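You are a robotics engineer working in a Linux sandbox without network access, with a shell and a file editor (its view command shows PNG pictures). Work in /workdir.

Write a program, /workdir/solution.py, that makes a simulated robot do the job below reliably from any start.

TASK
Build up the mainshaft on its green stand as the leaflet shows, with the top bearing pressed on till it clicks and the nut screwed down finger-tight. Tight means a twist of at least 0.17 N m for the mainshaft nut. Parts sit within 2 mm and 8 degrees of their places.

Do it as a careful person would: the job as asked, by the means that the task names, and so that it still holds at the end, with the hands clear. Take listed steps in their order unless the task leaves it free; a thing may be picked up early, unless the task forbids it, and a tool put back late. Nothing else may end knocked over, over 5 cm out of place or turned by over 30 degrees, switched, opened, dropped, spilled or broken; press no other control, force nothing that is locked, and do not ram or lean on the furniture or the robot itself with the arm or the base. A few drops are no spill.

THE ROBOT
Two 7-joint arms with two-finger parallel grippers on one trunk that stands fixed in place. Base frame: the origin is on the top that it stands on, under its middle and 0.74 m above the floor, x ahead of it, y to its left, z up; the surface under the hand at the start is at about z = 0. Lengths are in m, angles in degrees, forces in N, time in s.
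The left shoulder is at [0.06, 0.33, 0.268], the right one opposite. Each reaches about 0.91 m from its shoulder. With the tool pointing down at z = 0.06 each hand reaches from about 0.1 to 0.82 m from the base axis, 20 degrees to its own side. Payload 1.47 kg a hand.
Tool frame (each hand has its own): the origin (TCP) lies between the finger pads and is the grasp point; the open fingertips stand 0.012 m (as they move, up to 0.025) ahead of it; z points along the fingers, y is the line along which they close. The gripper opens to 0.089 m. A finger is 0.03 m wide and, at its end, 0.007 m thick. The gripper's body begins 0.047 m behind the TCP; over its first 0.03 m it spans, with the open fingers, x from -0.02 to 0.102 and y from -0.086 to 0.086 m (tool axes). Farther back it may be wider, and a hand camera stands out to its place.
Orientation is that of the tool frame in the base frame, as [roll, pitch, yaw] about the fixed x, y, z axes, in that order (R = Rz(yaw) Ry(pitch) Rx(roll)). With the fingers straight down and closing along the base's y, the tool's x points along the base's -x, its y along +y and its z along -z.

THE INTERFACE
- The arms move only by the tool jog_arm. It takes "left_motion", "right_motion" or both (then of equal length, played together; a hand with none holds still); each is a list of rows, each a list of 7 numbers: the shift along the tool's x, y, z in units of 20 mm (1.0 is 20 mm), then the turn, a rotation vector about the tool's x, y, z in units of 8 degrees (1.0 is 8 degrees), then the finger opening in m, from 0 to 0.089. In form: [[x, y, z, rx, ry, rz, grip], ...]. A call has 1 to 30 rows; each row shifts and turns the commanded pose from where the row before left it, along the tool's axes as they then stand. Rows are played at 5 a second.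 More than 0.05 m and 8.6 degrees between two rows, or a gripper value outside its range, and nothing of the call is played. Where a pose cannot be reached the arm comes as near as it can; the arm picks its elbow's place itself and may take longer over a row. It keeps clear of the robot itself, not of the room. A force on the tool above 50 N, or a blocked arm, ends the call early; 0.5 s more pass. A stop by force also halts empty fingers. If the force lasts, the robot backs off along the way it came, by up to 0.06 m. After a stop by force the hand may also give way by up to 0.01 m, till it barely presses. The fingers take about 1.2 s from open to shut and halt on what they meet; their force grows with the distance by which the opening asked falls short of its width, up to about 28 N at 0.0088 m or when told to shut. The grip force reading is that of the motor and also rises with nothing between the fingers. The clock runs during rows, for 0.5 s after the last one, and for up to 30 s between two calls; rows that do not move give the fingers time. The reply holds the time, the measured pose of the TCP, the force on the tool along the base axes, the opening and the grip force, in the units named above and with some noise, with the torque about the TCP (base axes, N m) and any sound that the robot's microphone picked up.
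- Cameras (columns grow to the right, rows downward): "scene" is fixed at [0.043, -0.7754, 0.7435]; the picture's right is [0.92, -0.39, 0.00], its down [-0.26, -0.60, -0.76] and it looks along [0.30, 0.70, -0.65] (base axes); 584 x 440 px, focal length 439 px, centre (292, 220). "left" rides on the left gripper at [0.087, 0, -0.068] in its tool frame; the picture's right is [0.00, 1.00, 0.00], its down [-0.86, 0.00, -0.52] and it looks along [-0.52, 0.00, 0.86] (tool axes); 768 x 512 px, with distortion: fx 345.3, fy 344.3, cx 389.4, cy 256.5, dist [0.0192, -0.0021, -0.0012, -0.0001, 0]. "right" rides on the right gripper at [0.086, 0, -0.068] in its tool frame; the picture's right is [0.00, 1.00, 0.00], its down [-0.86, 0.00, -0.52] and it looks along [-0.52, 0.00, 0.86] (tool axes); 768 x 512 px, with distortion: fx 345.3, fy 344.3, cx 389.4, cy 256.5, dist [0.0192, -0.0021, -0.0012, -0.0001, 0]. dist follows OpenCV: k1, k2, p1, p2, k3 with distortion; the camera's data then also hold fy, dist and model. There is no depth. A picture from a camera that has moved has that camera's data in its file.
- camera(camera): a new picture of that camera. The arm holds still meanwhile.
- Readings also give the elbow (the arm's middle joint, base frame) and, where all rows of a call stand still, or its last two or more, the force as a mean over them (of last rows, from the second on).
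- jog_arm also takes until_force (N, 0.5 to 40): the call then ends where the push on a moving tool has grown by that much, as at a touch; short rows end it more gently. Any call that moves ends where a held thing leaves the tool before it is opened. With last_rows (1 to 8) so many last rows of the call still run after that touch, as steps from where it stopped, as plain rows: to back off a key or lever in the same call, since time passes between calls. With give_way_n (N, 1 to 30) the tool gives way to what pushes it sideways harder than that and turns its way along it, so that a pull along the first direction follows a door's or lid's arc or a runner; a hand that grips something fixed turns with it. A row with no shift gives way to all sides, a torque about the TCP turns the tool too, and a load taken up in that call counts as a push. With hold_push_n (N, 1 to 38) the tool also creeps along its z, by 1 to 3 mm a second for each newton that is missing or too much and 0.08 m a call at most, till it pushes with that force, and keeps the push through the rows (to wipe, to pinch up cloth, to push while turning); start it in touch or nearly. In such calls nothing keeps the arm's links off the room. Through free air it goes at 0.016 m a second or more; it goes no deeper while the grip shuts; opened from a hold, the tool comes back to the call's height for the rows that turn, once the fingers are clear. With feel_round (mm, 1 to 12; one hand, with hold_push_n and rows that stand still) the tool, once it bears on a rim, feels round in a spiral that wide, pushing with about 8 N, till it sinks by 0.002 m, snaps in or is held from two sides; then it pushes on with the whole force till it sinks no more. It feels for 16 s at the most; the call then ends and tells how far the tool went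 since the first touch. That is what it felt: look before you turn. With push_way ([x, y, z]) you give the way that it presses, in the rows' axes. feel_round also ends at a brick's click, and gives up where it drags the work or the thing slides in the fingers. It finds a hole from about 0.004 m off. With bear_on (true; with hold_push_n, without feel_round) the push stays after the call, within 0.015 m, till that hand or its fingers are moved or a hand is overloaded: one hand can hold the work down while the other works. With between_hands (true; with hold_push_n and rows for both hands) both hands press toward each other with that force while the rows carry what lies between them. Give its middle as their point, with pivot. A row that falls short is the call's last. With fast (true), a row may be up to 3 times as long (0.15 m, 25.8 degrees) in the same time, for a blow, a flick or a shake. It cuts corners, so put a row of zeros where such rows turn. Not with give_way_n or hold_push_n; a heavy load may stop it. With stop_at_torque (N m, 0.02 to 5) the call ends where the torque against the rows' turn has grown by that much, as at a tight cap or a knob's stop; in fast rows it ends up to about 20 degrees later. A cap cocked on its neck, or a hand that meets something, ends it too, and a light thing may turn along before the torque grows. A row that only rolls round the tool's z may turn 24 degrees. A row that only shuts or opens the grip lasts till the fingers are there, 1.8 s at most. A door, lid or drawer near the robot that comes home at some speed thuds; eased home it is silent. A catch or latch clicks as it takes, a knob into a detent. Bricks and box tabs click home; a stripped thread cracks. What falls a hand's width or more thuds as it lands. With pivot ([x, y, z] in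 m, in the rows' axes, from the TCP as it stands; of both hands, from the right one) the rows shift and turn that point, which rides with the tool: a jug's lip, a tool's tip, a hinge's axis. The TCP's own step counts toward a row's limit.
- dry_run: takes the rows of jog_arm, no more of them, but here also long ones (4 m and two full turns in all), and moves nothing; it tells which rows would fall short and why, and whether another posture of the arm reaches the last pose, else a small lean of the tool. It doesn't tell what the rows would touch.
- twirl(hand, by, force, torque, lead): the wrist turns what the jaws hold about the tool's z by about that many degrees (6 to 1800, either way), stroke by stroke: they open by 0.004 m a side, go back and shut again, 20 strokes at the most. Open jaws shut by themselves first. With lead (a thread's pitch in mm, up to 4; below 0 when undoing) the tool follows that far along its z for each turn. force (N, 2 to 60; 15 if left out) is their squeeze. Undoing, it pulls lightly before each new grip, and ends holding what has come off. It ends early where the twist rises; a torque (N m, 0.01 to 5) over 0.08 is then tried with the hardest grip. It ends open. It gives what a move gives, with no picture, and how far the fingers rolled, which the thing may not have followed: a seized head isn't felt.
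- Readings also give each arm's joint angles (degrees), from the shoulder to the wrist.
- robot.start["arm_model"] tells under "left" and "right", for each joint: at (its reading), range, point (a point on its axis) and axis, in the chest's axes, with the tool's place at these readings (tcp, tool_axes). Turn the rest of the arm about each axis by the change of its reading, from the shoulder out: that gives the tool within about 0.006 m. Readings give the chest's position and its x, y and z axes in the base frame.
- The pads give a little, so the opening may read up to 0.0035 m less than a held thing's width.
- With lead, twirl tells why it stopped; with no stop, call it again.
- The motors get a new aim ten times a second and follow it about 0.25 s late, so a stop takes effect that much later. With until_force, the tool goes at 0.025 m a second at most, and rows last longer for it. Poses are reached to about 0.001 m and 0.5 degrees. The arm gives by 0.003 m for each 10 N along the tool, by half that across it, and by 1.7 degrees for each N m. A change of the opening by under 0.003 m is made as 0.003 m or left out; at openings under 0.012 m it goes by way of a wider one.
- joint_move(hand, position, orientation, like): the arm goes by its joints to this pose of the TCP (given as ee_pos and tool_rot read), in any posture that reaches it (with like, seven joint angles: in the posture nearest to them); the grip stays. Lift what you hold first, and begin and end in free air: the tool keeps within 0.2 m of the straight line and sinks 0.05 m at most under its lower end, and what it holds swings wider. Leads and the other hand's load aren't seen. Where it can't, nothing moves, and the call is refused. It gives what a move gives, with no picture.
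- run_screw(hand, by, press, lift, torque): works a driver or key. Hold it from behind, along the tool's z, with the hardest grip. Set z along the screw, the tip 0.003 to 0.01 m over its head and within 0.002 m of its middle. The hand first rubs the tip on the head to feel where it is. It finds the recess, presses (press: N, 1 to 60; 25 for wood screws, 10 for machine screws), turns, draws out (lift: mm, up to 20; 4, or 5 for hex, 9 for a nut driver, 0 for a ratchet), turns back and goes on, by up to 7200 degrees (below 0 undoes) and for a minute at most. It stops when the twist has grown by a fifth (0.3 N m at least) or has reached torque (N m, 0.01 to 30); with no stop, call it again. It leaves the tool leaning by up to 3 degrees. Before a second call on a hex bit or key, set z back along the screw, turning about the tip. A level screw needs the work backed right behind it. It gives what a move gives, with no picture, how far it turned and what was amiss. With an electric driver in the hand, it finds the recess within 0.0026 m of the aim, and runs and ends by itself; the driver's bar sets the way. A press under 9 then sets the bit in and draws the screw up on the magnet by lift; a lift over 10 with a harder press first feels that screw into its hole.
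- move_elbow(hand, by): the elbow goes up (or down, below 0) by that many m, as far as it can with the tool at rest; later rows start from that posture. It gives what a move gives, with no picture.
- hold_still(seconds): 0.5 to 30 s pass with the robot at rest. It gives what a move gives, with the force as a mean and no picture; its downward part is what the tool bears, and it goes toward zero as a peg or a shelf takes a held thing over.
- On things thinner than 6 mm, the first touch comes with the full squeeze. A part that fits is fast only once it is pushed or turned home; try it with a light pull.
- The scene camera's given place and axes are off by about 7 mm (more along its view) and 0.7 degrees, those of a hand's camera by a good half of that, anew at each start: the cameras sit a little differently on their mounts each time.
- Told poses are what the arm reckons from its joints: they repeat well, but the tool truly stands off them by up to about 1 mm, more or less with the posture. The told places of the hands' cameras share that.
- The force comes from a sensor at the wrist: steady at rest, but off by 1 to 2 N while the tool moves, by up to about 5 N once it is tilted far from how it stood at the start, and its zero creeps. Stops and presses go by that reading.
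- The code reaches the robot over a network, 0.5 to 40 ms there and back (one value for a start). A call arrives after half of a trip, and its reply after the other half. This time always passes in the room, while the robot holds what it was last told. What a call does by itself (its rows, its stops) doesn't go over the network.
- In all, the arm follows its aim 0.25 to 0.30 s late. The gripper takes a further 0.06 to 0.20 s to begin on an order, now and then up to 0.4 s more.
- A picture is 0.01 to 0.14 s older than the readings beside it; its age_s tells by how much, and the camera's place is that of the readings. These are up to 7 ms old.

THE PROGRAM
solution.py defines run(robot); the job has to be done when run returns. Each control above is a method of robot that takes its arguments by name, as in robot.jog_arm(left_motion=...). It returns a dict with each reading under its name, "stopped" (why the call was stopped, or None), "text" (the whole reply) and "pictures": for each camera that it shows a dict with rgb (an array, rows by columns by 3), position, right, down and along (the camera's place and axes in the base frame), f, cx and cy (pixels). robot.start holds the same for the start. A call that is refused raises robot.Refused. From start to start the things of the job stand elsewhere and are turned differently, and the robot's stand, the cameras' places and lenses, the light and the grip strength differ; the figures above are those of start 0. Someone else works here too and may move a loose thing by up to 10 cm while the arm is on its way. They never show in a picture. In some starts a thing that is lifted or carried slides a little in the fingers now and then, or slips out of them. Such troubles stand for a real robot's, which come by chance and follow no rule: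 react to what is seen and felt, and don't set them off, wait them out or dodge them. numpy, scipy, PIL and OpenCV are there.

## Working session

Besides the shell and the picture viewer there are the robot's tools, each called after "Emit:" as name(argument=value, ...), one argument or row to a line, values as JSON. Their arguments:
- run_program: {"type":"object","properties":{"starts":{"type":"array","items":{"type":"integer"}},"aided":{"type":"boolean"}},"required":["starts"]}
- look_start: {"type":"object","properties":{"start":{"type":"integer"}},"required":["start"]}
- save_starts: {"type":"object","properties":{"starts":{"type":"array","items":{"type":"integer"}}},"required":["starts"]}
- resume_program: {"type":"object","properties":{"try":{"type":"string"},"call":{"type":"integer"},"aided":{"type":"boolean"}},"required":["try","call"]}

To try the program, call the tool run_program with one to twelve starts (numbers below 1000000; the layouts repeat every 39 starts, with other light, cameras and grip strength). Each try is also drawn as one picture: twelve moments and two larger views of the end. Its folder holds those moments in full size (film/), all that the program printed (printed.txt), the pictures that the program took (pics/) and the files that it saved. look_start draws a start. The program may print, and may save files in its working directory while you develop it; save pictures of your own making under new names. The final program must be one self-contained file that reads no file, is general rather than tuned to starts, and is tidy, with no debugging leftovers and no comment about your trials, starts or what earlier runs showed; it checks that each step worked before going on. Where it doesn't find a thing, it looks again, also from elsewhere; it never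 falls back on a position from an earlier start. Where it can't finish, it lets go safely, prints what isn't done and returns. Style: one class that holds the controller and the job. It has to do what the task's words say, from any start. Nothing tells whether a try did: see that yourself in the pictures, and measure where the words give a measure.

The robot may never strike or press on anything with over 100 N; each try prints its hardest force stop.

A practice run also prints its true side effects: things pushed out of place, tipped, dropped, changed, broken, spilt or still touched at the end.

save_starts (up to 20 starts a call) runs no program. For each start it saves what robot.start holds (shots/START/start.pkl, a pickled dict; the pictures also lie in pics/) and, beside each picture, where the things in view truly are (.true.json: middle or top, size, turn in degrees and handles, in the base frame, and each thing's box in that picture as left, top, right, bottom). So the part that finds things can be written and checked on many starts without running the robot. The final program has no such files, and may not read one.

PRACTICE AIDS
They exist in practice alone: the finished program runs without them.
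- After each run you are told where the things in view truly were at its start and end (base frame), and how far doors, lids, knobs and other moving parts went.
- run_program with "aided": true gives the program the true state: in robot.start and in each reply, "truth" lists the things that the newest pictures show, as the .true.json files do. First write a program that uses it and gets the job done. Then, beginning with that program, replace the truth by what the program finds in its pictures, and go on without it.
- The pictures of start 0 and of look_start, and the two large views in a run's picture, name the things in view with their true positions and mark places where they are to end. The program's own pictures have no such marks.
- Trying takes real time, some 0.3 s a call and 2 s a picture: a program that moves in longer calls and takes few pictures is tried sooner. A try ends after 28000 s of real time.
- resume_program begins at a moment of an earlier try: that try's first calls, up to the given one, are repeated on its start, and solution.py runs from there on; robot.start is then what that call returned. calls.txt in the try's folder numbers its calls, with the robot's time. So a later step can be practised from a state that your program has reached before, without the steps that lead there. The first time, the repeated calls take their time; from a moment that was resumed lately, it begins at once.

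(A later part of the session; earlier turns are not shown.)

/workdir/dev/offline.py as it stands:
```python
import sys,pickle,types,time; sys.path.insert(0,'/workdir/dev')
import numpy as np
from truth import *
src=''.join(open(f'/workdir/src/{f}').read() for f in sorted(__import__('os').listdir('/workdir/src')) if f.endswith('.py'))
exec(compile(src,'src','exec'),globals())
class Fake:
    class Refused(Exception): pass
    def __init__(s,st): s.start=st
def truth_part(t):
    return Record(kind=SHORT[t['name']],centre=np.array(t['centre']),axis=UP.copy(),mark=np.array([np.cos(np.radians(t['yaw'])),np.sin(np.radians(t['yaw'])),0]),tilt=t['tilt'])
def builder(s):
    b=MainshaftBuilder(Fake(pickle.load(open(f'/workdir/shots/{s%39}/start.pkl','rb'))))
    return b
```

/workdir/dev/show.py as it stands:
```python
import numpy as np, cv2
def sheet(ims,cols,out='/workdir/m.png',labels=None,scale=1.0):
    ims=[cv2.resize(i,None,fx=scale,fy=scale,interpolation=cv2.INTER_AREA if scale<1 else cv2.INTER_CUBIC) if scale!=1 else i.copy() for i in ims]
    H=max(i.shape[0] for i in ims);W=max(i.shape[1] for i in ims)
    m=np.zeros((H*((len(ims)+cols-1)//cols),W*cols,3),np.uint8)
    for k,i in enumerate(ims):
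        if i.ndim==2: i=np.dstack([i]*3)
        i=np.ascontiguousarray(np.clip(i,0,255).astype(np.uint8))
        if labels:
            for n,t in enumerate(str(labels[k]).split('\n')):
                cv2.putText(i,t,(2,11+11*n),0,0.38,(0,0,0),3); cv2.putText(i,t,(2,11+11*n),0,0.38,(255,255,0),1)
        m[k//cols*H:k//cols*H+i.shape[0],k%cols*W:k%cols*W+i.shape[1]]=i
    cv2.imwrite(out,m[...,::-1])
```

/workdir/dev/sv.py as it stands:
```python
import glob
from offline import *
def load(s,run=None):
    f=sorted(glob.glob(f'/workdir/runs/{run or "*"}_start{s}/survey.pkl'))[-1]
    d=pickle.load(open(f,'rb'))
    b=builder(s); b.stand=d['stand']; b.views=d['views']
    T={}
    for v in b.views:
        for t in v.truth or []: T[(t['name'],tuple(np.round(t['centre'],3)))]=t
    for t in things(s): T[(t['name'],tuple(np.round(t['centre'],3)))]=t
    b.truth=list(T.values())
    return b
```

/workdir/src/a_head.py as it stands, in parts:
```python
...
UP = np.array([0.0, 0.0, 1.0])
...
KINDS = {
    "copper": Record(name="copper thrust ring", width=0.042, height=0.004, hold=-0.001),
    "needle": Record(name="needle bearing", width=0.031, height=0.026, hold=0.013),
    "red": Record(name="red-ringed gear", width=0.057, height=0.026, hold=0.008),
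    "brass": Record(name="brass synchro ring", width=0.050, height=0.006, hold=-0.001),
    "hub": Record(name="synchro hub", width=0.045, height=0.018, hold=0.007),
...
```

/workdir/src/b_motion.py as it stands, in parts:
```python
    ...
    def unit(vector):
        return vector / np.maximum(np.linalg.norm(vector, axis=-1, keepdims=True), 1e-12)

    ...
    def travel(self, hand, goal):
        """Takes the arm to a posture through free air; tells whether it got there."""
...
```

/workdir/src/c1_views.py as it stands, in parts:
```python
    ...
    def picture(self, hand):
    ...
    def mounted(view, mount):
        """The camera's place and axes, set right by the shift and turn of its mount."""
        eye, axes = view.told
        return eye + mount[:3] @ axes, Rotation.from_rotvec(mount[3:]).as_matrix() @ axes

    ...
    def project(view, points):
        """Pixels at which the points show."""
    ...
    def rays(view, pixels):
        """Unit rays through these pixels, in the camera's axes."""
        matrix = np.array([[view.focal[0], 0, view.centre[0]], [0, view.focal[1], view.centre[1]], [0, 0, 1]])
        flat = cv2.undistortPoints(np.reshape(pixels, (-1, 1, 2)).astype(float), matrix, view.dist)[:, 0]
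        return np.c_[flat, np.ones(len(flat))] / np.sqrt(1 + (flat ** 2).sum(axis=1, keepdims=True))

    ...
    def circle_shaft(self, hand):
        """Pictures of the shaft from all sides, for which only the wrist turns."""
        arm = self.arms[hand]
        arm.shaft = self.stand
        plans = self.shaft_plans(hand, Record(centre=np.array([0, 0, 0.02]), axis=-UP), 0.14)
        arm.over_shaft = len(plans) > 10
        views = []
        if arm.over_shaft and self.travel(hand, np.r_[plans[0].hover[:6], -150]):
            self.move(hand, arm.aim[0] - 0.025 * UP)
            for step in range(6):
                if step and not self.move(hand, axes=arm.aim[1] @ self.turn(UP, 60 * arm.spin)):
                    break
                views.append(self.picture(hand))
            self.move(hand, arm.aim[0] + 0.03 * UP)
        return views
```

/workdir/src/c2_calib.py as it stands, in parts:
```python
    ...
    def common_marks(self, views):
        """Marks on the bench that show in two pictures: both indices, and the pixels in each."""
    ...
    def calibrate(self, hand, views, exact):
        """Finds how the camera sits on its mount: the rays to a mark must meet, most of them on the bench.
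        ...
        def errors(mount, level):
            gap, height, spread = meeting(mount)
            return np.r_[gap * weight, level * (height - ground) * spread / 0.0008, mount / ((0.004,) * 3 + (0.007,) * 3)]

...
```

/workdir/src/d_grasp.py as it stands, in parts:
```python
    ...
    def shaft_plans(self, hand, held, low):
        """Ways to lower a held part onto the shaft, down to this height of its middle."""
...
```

```bash
cd /workdir; cat > t.py <<'E'
import sys; sys.path.insert(0,'dev')
from sv import *
import copy
np.set_printoptions(suppress=True,precision=2,linewidth=200)
for s,h in ((1,'left'),(9,'right'),(28,'right'),(29,'left'),(4,'right')):
    b=load(s)
    V=sorted([v for v in b.views if v.hand==h],key=lambda v:v.tag!='circle'); n=6
    print(s,h,V[0].focal,V[0].centre,V[0].dist)
    marks=b.common_marks(V); index=marks[:,:2].astype(int).T; ex=(index<n).all(0)
    def meeting(p,use):
        v=copy.copy(V[0]); v.focal=v.focal*(1+p[6]+np.array([0,p[7]])); v.centre=v.centre+p[8:10]*345; v.dist=v.dist+np.r_[p[10:14],0]
        local=[b.rays(v,marks[:,2:4]),b.rays(v,marks[:,4:6])]
        eyes,axes=map(np.array,zip(*(b.mounted(view,p[:6]) for view in V)))
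        if len(p)>14:
            d=p[14:].reshape(-1,6); eyes=eyes+d[:,:3]; axes=axes@Rotation.from_rotvec(d[:,3:]).as_matrix().transpose(0,2,1)
        a,c=(np.einsum("ni,nij->nj",rays,axes[k]) for rays,k in zip(local,index))
        across,base=np.cross(a,c),eyes[index[1]]-eyes[index[0]]
        length=(np.cross(base,c)*across).sum(1)/(across*across).sum(1)
        return (base*b.unit(across)).sum(1),eyes[index[0],2]+length*a[:,2]
    for name,sig in (('mount',[.004]*3+[.007]*3+[1e-7]*8),('+f,c',[.004]*3+[.007]*3+[.01,.003,.01,.01]+[1e-7]*4),('+dist',[.004]*3+[.007]*3+[.01,.003,.01,.01,.02,.02,.003,.003]),('mount+views',[.004]*3+[.007]*3+[1e-7]*8+([.0005]*3+[.003]*3)*len(V))):
        sig=np.array(sig)
        r=least_squares(lambda x:np.r_[meeting(x*sig,0)[0]/0.0003,x],np.zeros(len(sig)),loss='soft_l1',max_nfev=15)
        p=r.x*sig; g,H=meeting(p,0)
        print('  ',name,p[:3]*1000,np.degrees(p[3:6]),p[6:14]*100,'gap %.3f %.3f'%(np.median(np.abs(g[ex]))*1000,np.median(np.abs(g[~ex]))*1000),'H',np.percentile(H,[20,50,80])*1000)
        if len(p)>14: d=p[14:].reshape(-1,6); print(np.c_[d[:,:3]*1000,np.degrees(d[:,3:])][:8])
E
python3 t.py
```

```text
1 left [345.3 344.3] [389.4 256.5] [ 0.02 -0.   -0.   -0.    0.  ]
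   mount [0.57 1.66 0.07] [ 0.23 -0.08  0.34] [ 0. -0. -0. -0.  0.  0.  0.  0.] gap 0.326 0.341 H [-0.17  0.88  9.35]
   +f,c [ 0.05  1.18 -0.86] [ 0.21 -0.05  0.33] [ 0.21  0.05 -0.21 -0.23  0.    0.   -0.    0.  ] gap 0.311 0.321 H [0.19 1.23 9.68]
   +dist [ 0.14  1.17 -0.76] [ 0.18 -0.16  0.33] [ 0.21  0.03 -0.   -0.28 -0.12  0.12 -0.02  0.08] gap 0.317 0.318 H [0.18 1.22 9.68]
   mount+views [-2.26  8.73 17.75] [0.35 0.1  0.06] [ 0. -0. -0. -0.  0.  0.  0.  0.] gap 0.152 0.191 H [45.43 46.49 52.82]
[[  1.38  23.22  -4.77  -0.18   0.15   0.01]
 [ -1.9   24.5   -5.06  -0.28   0.13  -0.05]
 [ -4.42  21.79  -5.33  -0.26   0.03  -0.02]
 [ -3.66  18.46  -5.17  -0.25  -0.07   0.03]
 [  0.12  17.76  -5.64  -0.15  -0.02   0.01]
 [  2.01  20.38  -5.82  -0.17   0.05   0.05]
 [ -8.29 -18.29   3.79  -0.21   0.1   -0.01]
 [ 22.99  -2.73   4.    -0.24  -0.19  -0.08]]
9 right [345.3 344.3] [389.4 256.5] [ 0.02 -0.   -0.   -0.    0.  ]
   mount [  3.98   1.2  -13.32] [-0.11 -0.19 -0.23] [-0.  0. -0. -0. -0. -0.  0.  0.] gap 0.414 0.504 H [ 0.15  6.56 15.21]
   +f,c [  3.62   0.91 -12.59] [-0.16 -0.17 -0.24] [-0.2   0.04 -0.14 -0.16 -0.   -0.    0.    0.  ] gap 0.414 0.498 H [ 0.12  6.66 15.19]
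   +dist [  3.68   1.12 -12.54] [-0.08 -0.23 -0.24] [-0.23  0.04 -0.02  0.03  0.12 -0.14  0.07  0.04] gap 0.411 0.494 H [ 0.09  6.62 15.29]
   mount+views [ 6.24 -9.07 19.31] [-0.13 -0.05 -0.86] [ 0. -0. -0. -0.  0.  0.  0.  0.] gap 0.268 0.293 H [-1.86  4.2  11.84]
[[ -1.78  -3.91  -0.38  -0.15  -0.03  -0.02]
 [ -2.85  -2.18  -0.38  -0.03   0.1   -0.  ]
 [ -2.59   0.06  -0.76   0.09   0.03  -0.05]
 [  0.11   0.5   -0.66   0.17  -0.09  -0.  ]
 [  2.    -1.08  -0.74   0.08  -0.09  -0.06]
 [  0.21  -3.65  -0.88  -0.02  -0.22  -0.07]
 [-15.8  -11.98  -9.8   -0.33  -0.08   0.  ]
 [  6.53  21.73   1.55   0.32   0.08  -0.03]]
28 right [345.3 344.3] [389.4 256.5] [ 0.02 -0.   -0.   -0.    0.  ]
   mount [-0.95 -3.39  4.78] [ 0.07  0.33 -0.54] [-0. -0.  0. -0. -0. -0.  0. -0.] gap 0.522 0.771 H [ 1.48  5.25 12.85]
   +f,c [ 0.37 -4.01  7.55] [-0.18  0.25 -0.53] [-0.84  0.05  0.56 -0.65 -0.   -0.   -0.   -0.  ] gap 0.607 0.732 H [ 1.76  5.55 13.03]
   +dist [ 0.29 -4.44  8.24] [-0.34  0.44 -0.52] [-0.87 -0.    0.2  -1.01 -0.47  0.2  -0.16 -0.12] gap 0.606 0.721 H [ 1.76  5.66 13.  ]
   mount+views [  5.39 -30.59 112.06] [-0.11  0.21 -0.69] [ 0. -0. -0. -0.  0. -0.  0.  0.] gap 0.136 0.128 H [ 9.08 10.67 15.47]
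[[  0.5  -10.56  -4.58   0.02   0.09  -0.03]
 [ -5.16  -6.83  -4.51   0.08   0.11   0.  ]
 [ -5.45  -0.64  -4.12   0.23   0.07   0.05]
 [ -0.1    2.35  -4.22   0.29  -0.04   0.07]
 [  5.98  -0.58  -4.56   0.21  -0.1    0.17]
 [  5.77  -6.84  -4.38   0.08  -0.24   0.16]
 [-25.03 -50.65 -36.51   0.02   0.18   0.07]
 [ -5.41  65.61   7.53   0.12  -0.01  -0.12]]
29 left [345.3 344.3] [389.4 256.5] [ 0.02 -0.   -0.   -0.    0.  ]
   mount [-3.09 -0.44  0.75] [ 0.07 -0.22 -0.52] [-0.  0. -0.  0. -0. -0. -0.  0.] gap 0.569 0.559 H [-0.35  2.29 10.67]
   +f,c [-3.66 -0.11  1.3 ] [ 0.1  -0.19 -0.53] [-0.21  0.01 -0.23  0.14 -0.   -0.    0.   -0.  ] gap 0.585 0.535 H [-0.31  2.45 10.75]
   +dist [-3.66 -0.04  1.66] [ 0.17 -0.18 -0.53] [-0.24  0.01 -0.24  0.28 -0.14  0.01  0.06 -0.01] gap 0.587 0.533 H [-0.36  2.37 10.74]
   mount+views [-9.61 -7.6  63.98] [ 0.16 -0.61  0.62] [ 0. -0. -0. -0.  0.  0.  0.  0.] gap 0.148 0.165 H [30.35 31.63 37.81]
[[ -0.57  19.32  -4.16   0.12  -0.15   0.04]
 [ -6.44  15.97  -4.82   0.05   0.16   0.1 ]
 [ -5.94   9.98  -4.81  -0.2    0.21   0.11]
 [ -0.26   6.73  -4.65  -0.38   0.01  -0.19]
 [  4.94  10.37  -4.75  -0.27  -0.26   0.15]
 [  4.8   16.61  -4.43  -0.03  -0.25   0.15]
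 [  2.05   9.43 -26.1    0.06  -0.36   0.02]
 [ -2.02 -28.43   7.95  -0.32   0.31   0.04]]
4 right [345.3 344.3] [389.4 256.5] [ 0.02 -0.   -0.   -0.    0.  ]
   mount [ 4.58 -1.69 -2.03] [ 0.24 -0.02 -0.26] [ 0. -0. -0. -0.  0.  0. -0.  0.] gap 0.329 0.361 H [ 0.38  2.37 10.63]
   +f,c [ 4.22 -1.6  -2.08] [ 0.23 -0.   -0.26] [ 0.05 -0.05 -0.14  0.01  0.    0.   -0.    0.  ] gap 0.333 0.354 H [ 0.33  2.27 10.59]
   +dist [ 4.22 -1.61 -2.31] [ 0.2  -0.02 -0.26] [ 0.06 -0.04 -0.12 -0.04  0.18 -0.08 -0.02  0.01] gap 0.332 0.355 H [ 0.32  2.25 10.59]
   mount+views [12.92  3.4  49.68] [ 0.26  0.16 -0.87] [-0. -0. -0. -0.  0.  0.  0.  0.] gap 0.160 0.150 H [72.15 73.24 78.74]
[[  0.28 -36.91  -7.02  -0.03  -0.06  -0.04]
 [ -9.82 -36.58  -6.86   0.     0.05  -0.  ]
 [-14.18 -28.18  -6.81   0.19   0.1   -0.  ]
 [ -8.91 -19.93  -7.25   0.25  -0.01   0.02]
 [  0.59 -20.54  -6.82   0.24  -0.15   0.02]
 [  5.34 -29.27  -6.76   0.1   -0.22  -0.02]
 [-13.65  -8.2  -34.34   0.16  -0.    -0.02]
 [-22.66  34.27  11.06   0.16   0.04  -0.02]]
```

```bash
cd /workdir; cat > t.py <<'E'
import sys; sys.path.insert(0,'dev')
from sv import *
import copy
np.set_printoptions(suppress=True,precision=2,linewidth=200)
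for s,h in ((1,'left'),(9,'right'),(28,'right'),(29,'left')):
    b=load(s)
    V=sorted([v for v in b.views if v.hand==h],key=lambda v:v.tag!='circle'); n=6
    marks=b.common_marks(V); 
    b.common_marks=lambda v: marks
    b.calibrate(h,V,n); (gap,H,sp),w,og,lev,g=b.dbg
    marks=marks[og][::2]; g=g[og][::2]
    index=marks[:,:2].astype(int).T; ex=(index<n).all(0)
    local=[b.rays(V[0],marks[:,2:4]),b.rays(V[0],marks[:,4:6])]
    def res(p):
        d=p[6:].reshape(-1,6)
        eyes,axes=map(np.array,zip(*(b.mounted(view,p[:6]+d[k]) for k,view in enumerate(V))))
        P=[]
        for rays,k in zip(local,index):
            a=np.einsum("ni,nij->nj",rays,axes[k]); P.append((eyes[k]+a*((g-eyes[k,2])/a[:,2])[:,None])[:,:2])
        return P[0]-P[1]
    sig=np.array([.004]*3+[.007]*3+([.0007]*3+[.002]*3)*len(V))
    r=least_squares(lambda x:np.r_[(lambda e:e/np.sqrt(1+np.abs(e)))(res(x*sig).ravel()/0.0003),x],np.zeros(len(sig)),max_nfev=15)
    p=r.x*sig; e=np.abs(res(p)); d=p[6:].reshape(-1,6)
    print(s,h,'mount',p[:3]*1000,np.degrees(p[3:6]),'res',np.median(e[ex])*1000,np.median(e[~ex])*1000)
    for k,v in enumerate(V): print('  ',v.tag,d[k,:3]*1000,np.degrees(d[k,3:]),' base',d[k,:3]@v.axes*1000,-np.degrees(d[k,3:])@v.axes,v.q.round(0))
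E
python3 t.py
```

```text
1 left mount [0.6  1.46 1.13] [ 0.24 -0.07  0.36] res 0.18788632320230342 0.2146913364434247
   circle [ 0.33 -0.22 -0.44] [ 0.08 -0.01 -0.01]  base [-0.23  0.48  0.26] [-0.02 -0.08 -0.  ] [  56.  -14.    0.  127.    0.   67. -150.]
   circle [0.62 0.08 0.15] [ 0.05  0.04 -0.03]  base [-0.22  0.6  -0.09] [ 0.01 -0.05 -0.05] [ 49. -14.   7. 127.   2.  67. -92.]
   circle [0.22 0.02 0.45] [0.05 0.07 0.03]  base [-0.24  0.23 -0.37] [ 0.05 -0.07 -0.01] [ 42. -15.  13. 127.   4.  68. -33.]
   circle [-0.21  0.34  0.19] [-0.07  0.02  0.07]  base [-0.26  0.36  0.01] [ 0.01 -0.09  0.05] [ 34. -16.  20. 127.   6.  67.  25.]
   circle [ 0.   -0.52 -0.18] [-0.07  0.03  0.01]  base [ 0.45  0.3  -0.12] [ 0.06 -0.04 -0.01] [ 26. -16.  27. 127.   8.  68.  83.]
   circle [-0.08 -0.72 -0.25] [ 0.   -0.07  0.01]  base [-0.14  0.74 -0.16] [ 0.   -0.05  0.05] [ 17. -18.  35. 127.  11.  68. 141.]
   survey [-0.06  0.12  0.06] [0.04 0.01 0.01]  base [ 0.04 -0.14 -0.04] [-0.04 -0.02  0.01] [ 29. -11.  -0. 132.  -8.  83. 163.]
   survey [ 0.39  0.16 -0.28] [-0.1  -0.   -0.08]  base [ 0.17 -0.36  0.3 ] [ 0.05 -0.09 -0.07] [ 76. -38.   4. 154. -16.  75. 124.]
   survey [-0.12  0.34  0.32] [ 0.01 -0.06  0.  ]  base [-0.08 -0.41 -0.24] [-0.   -0.05  0.02] [ 23. -38.   1. 154. -17.  75. 125.]
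   survey [-0.05 -0.1  -0.27] [ 0.04 -0.06  0.03]  base [-0.11  0.1   0.25] [-0.01 -0.06  0.03] [ 43.  24.   0.  88.  -9.  91. 160.]
   survey [-0.81  0.66  0.56] [ 0.05  0.   -0.04]  base [ 0.62 -0.93 -0.42] [-0.   -0.05 -0.03] [-38. -57.   1. 162. -14.  89. 135.]
   survey [ 0.58 -0.57 -0.24] [-0.07  0.05  0.02]  base [ 0.72 -0.43  0.13] [ 0.07 -0.06  0.01] [125. -58.  -2. 162. -16.  90. 138.]
   survey [-0.78  0.46 -0.04] [ 0.01 -0.04  0.  ]  base [-0.71 -0.54  0.14] [-0.   -0.04  0.01] [ 12. -12.   0. 134. -20.  66. 119.]
9 right mount [  3.91   0.63 -10.99] [-0.14 -0.23 -0.34] res 0.27034798379604874 0.2796558011414277
   circle [-0.24  0.07 -0.35] [-0.01  0.13  0.06]  base [-0.23 -0.14  0.34] [-0.11  0.09 -0.01] [   0.  -65.   -2.  157.   -2.   88. -148.]
   circle [-0.18  0.26 -0.23] [0.05 0.08 0.06]  base [-0.19 -0.1   0.33] [-0.04  0.1   0.01] [ -20.  -67.   10.  157.    9.   90. -103.]
   circle [-0.1   0.14  0.31] [ 0.07  0.06 -0.01]  base [-0.29 -0.04 -0.2 ] [ 0.01  0.08 -0.04] [-40. -72.  22. 156.  21.  95. -59.]
   circle [-0.07 -0.44  0.03] [ 0.09  0.03 -0.  ]  base [ 0.34 -0.14 -0.25] [ 0.07  0.06 -0.02] [-51. -77.  26. 155.  26.  99.  -8.]
   circle [-0.62 -0.27 -0.06] [ 0.07 -0.06 -0.09]  base [ 0.6  -0.29 -0.1 ] [ 0.07  0.09 -0.04] [-51. -77.  26. 155.  26.  99.  52.]
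   circle [-0.4  -0.59 -0.26] [ 0.04 -0.01 -0.04]  base [-0.39 -0.65 -0.09] [ 0.04 -0.02 -0.03] [-51. -77.  26. 155.  26.  99. 112.]
   stand [-0.12  0.37  0.54] [ 0.14 -0.13  0.  ]  base [-0.44 -0.04 -0.5 ] [-0.17  0.08  0.02] [ 20. -74.   0. 158.   0.  71.  -1.]
   survey [0.52 0.62 0.19] [-0.09 -0.06 -0.02]  base [ 0.38  0.74 -0.07] [ 0.02  0.11 -0.01] [-42. -24.  -0. 144. -20.  69. 122.]
   survey [-0.02  0.14 -0.28] [-0.11  0.09  0.03]  base [0.08 0.08 0.29] [-0.14 -0.02  0.02] [ 37. -14.   2. 134.  -8.  83. 164.]
   survey [ 0.47  0.03 -0.1 ] [-0.01 -0.02 -0.01]  base [-0.35  0.31  0.11] [ 0.01  0.03 -0.01] [-18. -23.   0. 143. -20.  69. 122.]
   survey [0.81 0.51 0.06] [ 0.03 -0.04 -0.02]  base [0.42 0.86 0.04] [ 0.05 -0.02 -0.01] [-63.  -8.  -2. 130. -21.  66. 118.]
   survey [-0.16 -0.46 -0.19] [-0.12  0.02  0.03]  base [ 0.12 -0.49  0.14] [-0.12 -0.01  0.03] [ 64. -12.   3. 133.  -7.  83. 163.]
   survey [ 0.1  -0.19 -0.19] [-0.13 -0.07 -0.01]  base [ 0.03 -0.25  0.15] [-0.14 -0.01  0.01] [ 70. -46.  -2. 158. -18.  81. 131.]
   survey [ 0.1  -0.15  0.17] [-0.02 -0.03 -0.01]  base [-0.09  0.14 -0.19] [ 0.04  0.01 -0.  ] [-42.  39.  -1.  65.  -9.  99. 157.]
28 right mount [-1.25 -3.44  9.1 ] [-0.06  0.18 -0.41] res 0.2913572961280031 0.2403112334328772
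   circle [-0.07 -0.5   0.18] [-0.14 -0.02 -0.03]  base [-0.34 -0.03 -0.41] [ 0.05  0.14 -0.02] [  25.  -62.   -1.  156.   -1.   86. -149.]
   circle [-0.56 -0.78 -0.35] [-0.07 -0.07  0.01]  base [-0.84  0.56 -0.1 ] [ 0.09 -0.03  0.04] [   6.  -63.   11.  156.   10.   87. -103.]
   circle [-0.44 -0.13 -0.75] [-0.16  0.01  0.07]  base [-0.05  0.66  0.57] [ 0.16 -0.06  0.05] [-13. -68.  23. 155.  21.  92. -57.]
   circle [ 0.04 -0.65 -0.44] [0.03 0.13 0.1 ]  base [ 0.78 -0.14  0.04] [0.16 0.01 0.02] [-32. -77.  30. 154.  30. 100. -12.]
   circle [-1.39 -0.97 -0.27] [ 0.13 -0.07  0.07]  base [ 1.66 -0.36 -0.28] [0.11 0.08 0.1 ] [-46. -85.  34. 152.  36. 108.  37.]
   circle [ 0.7  -0.4   0.92] [0.07 0.2  0.34]  base [-0.47  0.53 -0.99] [-0.16 -0.32  0.19] [-51. -88.  34. 151.  37. 112.  93.]
   stand [0.01 1.38 0.31] [0.01 0.14 0.07]  base [-1.03 -0.95 -0.16] [0.1  0.11 0.05] [ 43. -79.   0. 159.   0.  75.  -0.]
   survey [ 0.12 -0.31  0.09] [ 0.03 -0.04 -0.14]  base [-0.3   0.12 -0.12] [ 0.06 -0.03 -0.13] [-20.  -9.   1. 130.  -8.  83. 163.]
   survey [-0.62  0.06  0.45] [-0.04 -0.16 -0.08]  base [ 0.63 -0.03 -0.43] [-0.01  0.17 -0.06] [ 57. -14.   3. 135.  -7.  83. 164.]
   survey [ 0.11  1.24 -0.  ] [ 0.15 -0.09 -0.05]  base [1.2  0.19 0.25] [ 0.11 -0.14 -0.04] [-49. -50.   0. 159. -15.  83. 130.]
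   survey [ 0.22 -0.37  0.2 ] [-0.05 -0.01 -0.05]  base [-0.33 -0.24 -0.24] [-0.04  0.03 -0.05] [ 40.   3.   8. 117.  -9.  84. 162.]
   survey [0.19 0.05 0.24] [-0.   -0.06 -0.13]  base [ 0.13  0.16 -0.24] [ 0.07 -0.02 -0.13] [-35.  -3.  -1. 124.  -8.  83. 163.]
   survey [ 1.35 -0.   -0.09] [ 0.1  -0.17 -0.13]  base [-0.08 -1.35  0.08] [-0.18  0.11 -0.1 ] [129. -52.  -3. 160. -18.  86. 135.]
   survey [ 0.32  1.27 -0.21] [-0.05  0.22 -0.08]  base [-0.95  0.85  0.34] [ 0.08 -0.2  -0.1 ] [-55. -39.  -1. 164.  -1.  30.   1.]
29 left mount [-2.92 -1.16  3.05] [ 0.12 -0.17 -0.5 ] res 0.21328482457637354 0.2106374172100231
   circle [ 0.32  0.2  -0.66] [ 0.   -0.05 -0.02]  base [-0.08  0.35  0.67] [ 0.05 -0.02  0.01] [  47.  -31.   -1.  141.   -1.   70. -149.]
   circle [ 0.47 -0.45  0.06] [-0.01 -0.13 -0.01]  base [-0.58  0.1  -0.28] [0.08 0.08 0.06] [ 35. -32.   9. 141.   5.  71. -95.]
   circle [ 0.2  -0.21  0.35] [ 0.09 -0.07  0.02]  base [-0.2  -0.04 -0.41] [0.07 0.07 0.06] [ 21. -33.  20. 140.  12.  72. -42.]
   circle [-0.72 -0.35  0.08] [ 0.08  0.04 -0.19]  base [ 0.45  0.62 -0.25] [-0.04  0.09 -0.18] [  8. -37.  31. 140.  18.  74.  12.]
   circle [-0.48 -0.68 -0.18] [ 0.   -0.03  0.1 ]  base [ 0.16  0.81 -0.2 ] [0.02 0.02 0.1 ] [ -6. -44.  41. 139.  27.  78.  64.]
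   circle [ 0.14 -0.53 -0.61] [-0.06 -0.04  0.11]  base [-0.04  0.78  0.25] [0.05 0.03 0.12] [-20. -53.  48. 138.  37.  85. 114.]
   stand [0.22 0.27 0.58] [ 0.02  0.03 -0.03]  base [-0.38  0.13 -0.55] [ 0.04 -0.01 -0.03] [ 51. -71.   0. 157.   0.  68.   0.]
   survey [ 0.1   0.12 -0.  ] [-0.13  0.07  0.01]  base [ 0.15 -0.02  0.02] [0.04 0.14 0.  ] [ 24. -13.   2. 134.  -7.  83. 164.]
   survey [-0.29  0.44  0.27] [0.06 0.12 0.02]  base [ 0.11 -0.56 -0.18] [-0.13  0.05 -0.01] [-12. -42.   1. 156. -16.  78. 126.]
   survey [-0.02 -0.04 -0.39] [-0.02  0.03 -0.02]  base [-0.04  0.07  0.38] [ 0.01  0.03 -0.03] [ 53.   5.   1. 114.  -9.  84. 162.]
   survey [ 0.56 -0.27  0.02] [-0.1  -0.01 -0.01]  base [ 0.48 -0.4  -0.07] [ 0.03 -0.09 -0.01] [104. -55.   2. 162. -13.  87. 133.]
   survey [0.6  0.53 0.37] [ 0.13 -0.1  -0.02]  base [-0.58 -0.67 -0.04] [-0.11  0.12  0.04] [ -6. -17.  -0. 134.  -0.  63.   0.]
   survey [-0.9   0.87  0.37] [-0.04  0.09  0.05]  base [ 0.78 -1.03 -0.2 ] [-0.09  0.05  0.03] [-51. -41.   0. 155. -17.  77. 127.]
   survey [-0.28  0.04 -0.17] [-0.03  0.04 -0.05]  base [-0.24 -0.15  0.18] [ 0.01  0.04 -0.05] [ 40.  18.   0.  96.  -9.  89. 160.]
```

```bash
cd /workdir; python3 - <<'E'
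p='src/c1_views.py'; s=open(p).read()
i=s.index('        plans = self.shaft_plans(hand, Record(centre=np.array([0, 0, 0.02])')
s=s[:i]+'''        plans = self.shaft_plans(hand, Record(centre=np.zeros(3), axis=-UP), 0.16)
        arm.over_shaft = len(plans) > 10
        views = []
        for wrist in np.arange(-150, 151, 60) if arm.over_shaft else ():
            if self.travel(hand, np.r_[plans[0].hover[:6], wrist]):
                views.append(self.picture(hand))
        return views
'''
open(p,'w').write(s)
p='src/c2_calib.py'; s=open(p).read()
s=s.replace("mount / ((0.004,) * 3 + (0.007,) * 3)]","mount / (0.004, 0.004, 0.008, 0.007, 0.007, 0.007)]")
open(p,'w').write(s)
E
cat > t.py <<'E'
import sys; sys.path.insert(0,'dev')
from sv import *
from show import sheet
L=pickle.load(open('runs/015_start23/log.pkl','rb'))
b=builder(23)
def mk(e):
    shot=e['pic']
    v=Record(hand=e['hand'],rgb=np.asarray(shot['rgb']),told=(np.array(shot["position"]), np.array([shot["right"], shot["down"], shot["along"]])),focal=np.array([shot["f"], shot["fy"]]), centre=np.array([shot["cx"], shot["cy"]]),dist=np.array(shot["dist"]))
    v.eye,v.axes=v.told; return v
ims=[];lab=[];seen=set()
for e in L:
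    tag=e['tag'].split()
    if tag[0] not in('sight','held') or e['tag'] in seen: continue
    seen.add(e['tag'])
    v=mk(e); T=[t for t in e['truth'] if SHORT.get(t['name'])==tag[1]]
    t=min(T,key=lambda t:np.linalg.norm(t['centre']-e['pose'][0]))
    c=b.project(v,np.array(t['centre'])).astype(int); R=int(345*0.62*KINDS[tag[1]].width/np.linalg.norm(t['centre']-v.eye))+14
    ims.append(cv2.resize(v.rgb[c[1]-R:c[1]+R,c[0]-R:c[0]+R],(260,260),interpolation=cv2.INTER_CUBIC)); lab.append(e['tag'])
sheet(ims,7,labels=lab)
E
python3 t.py
```

```text
(no output)
```

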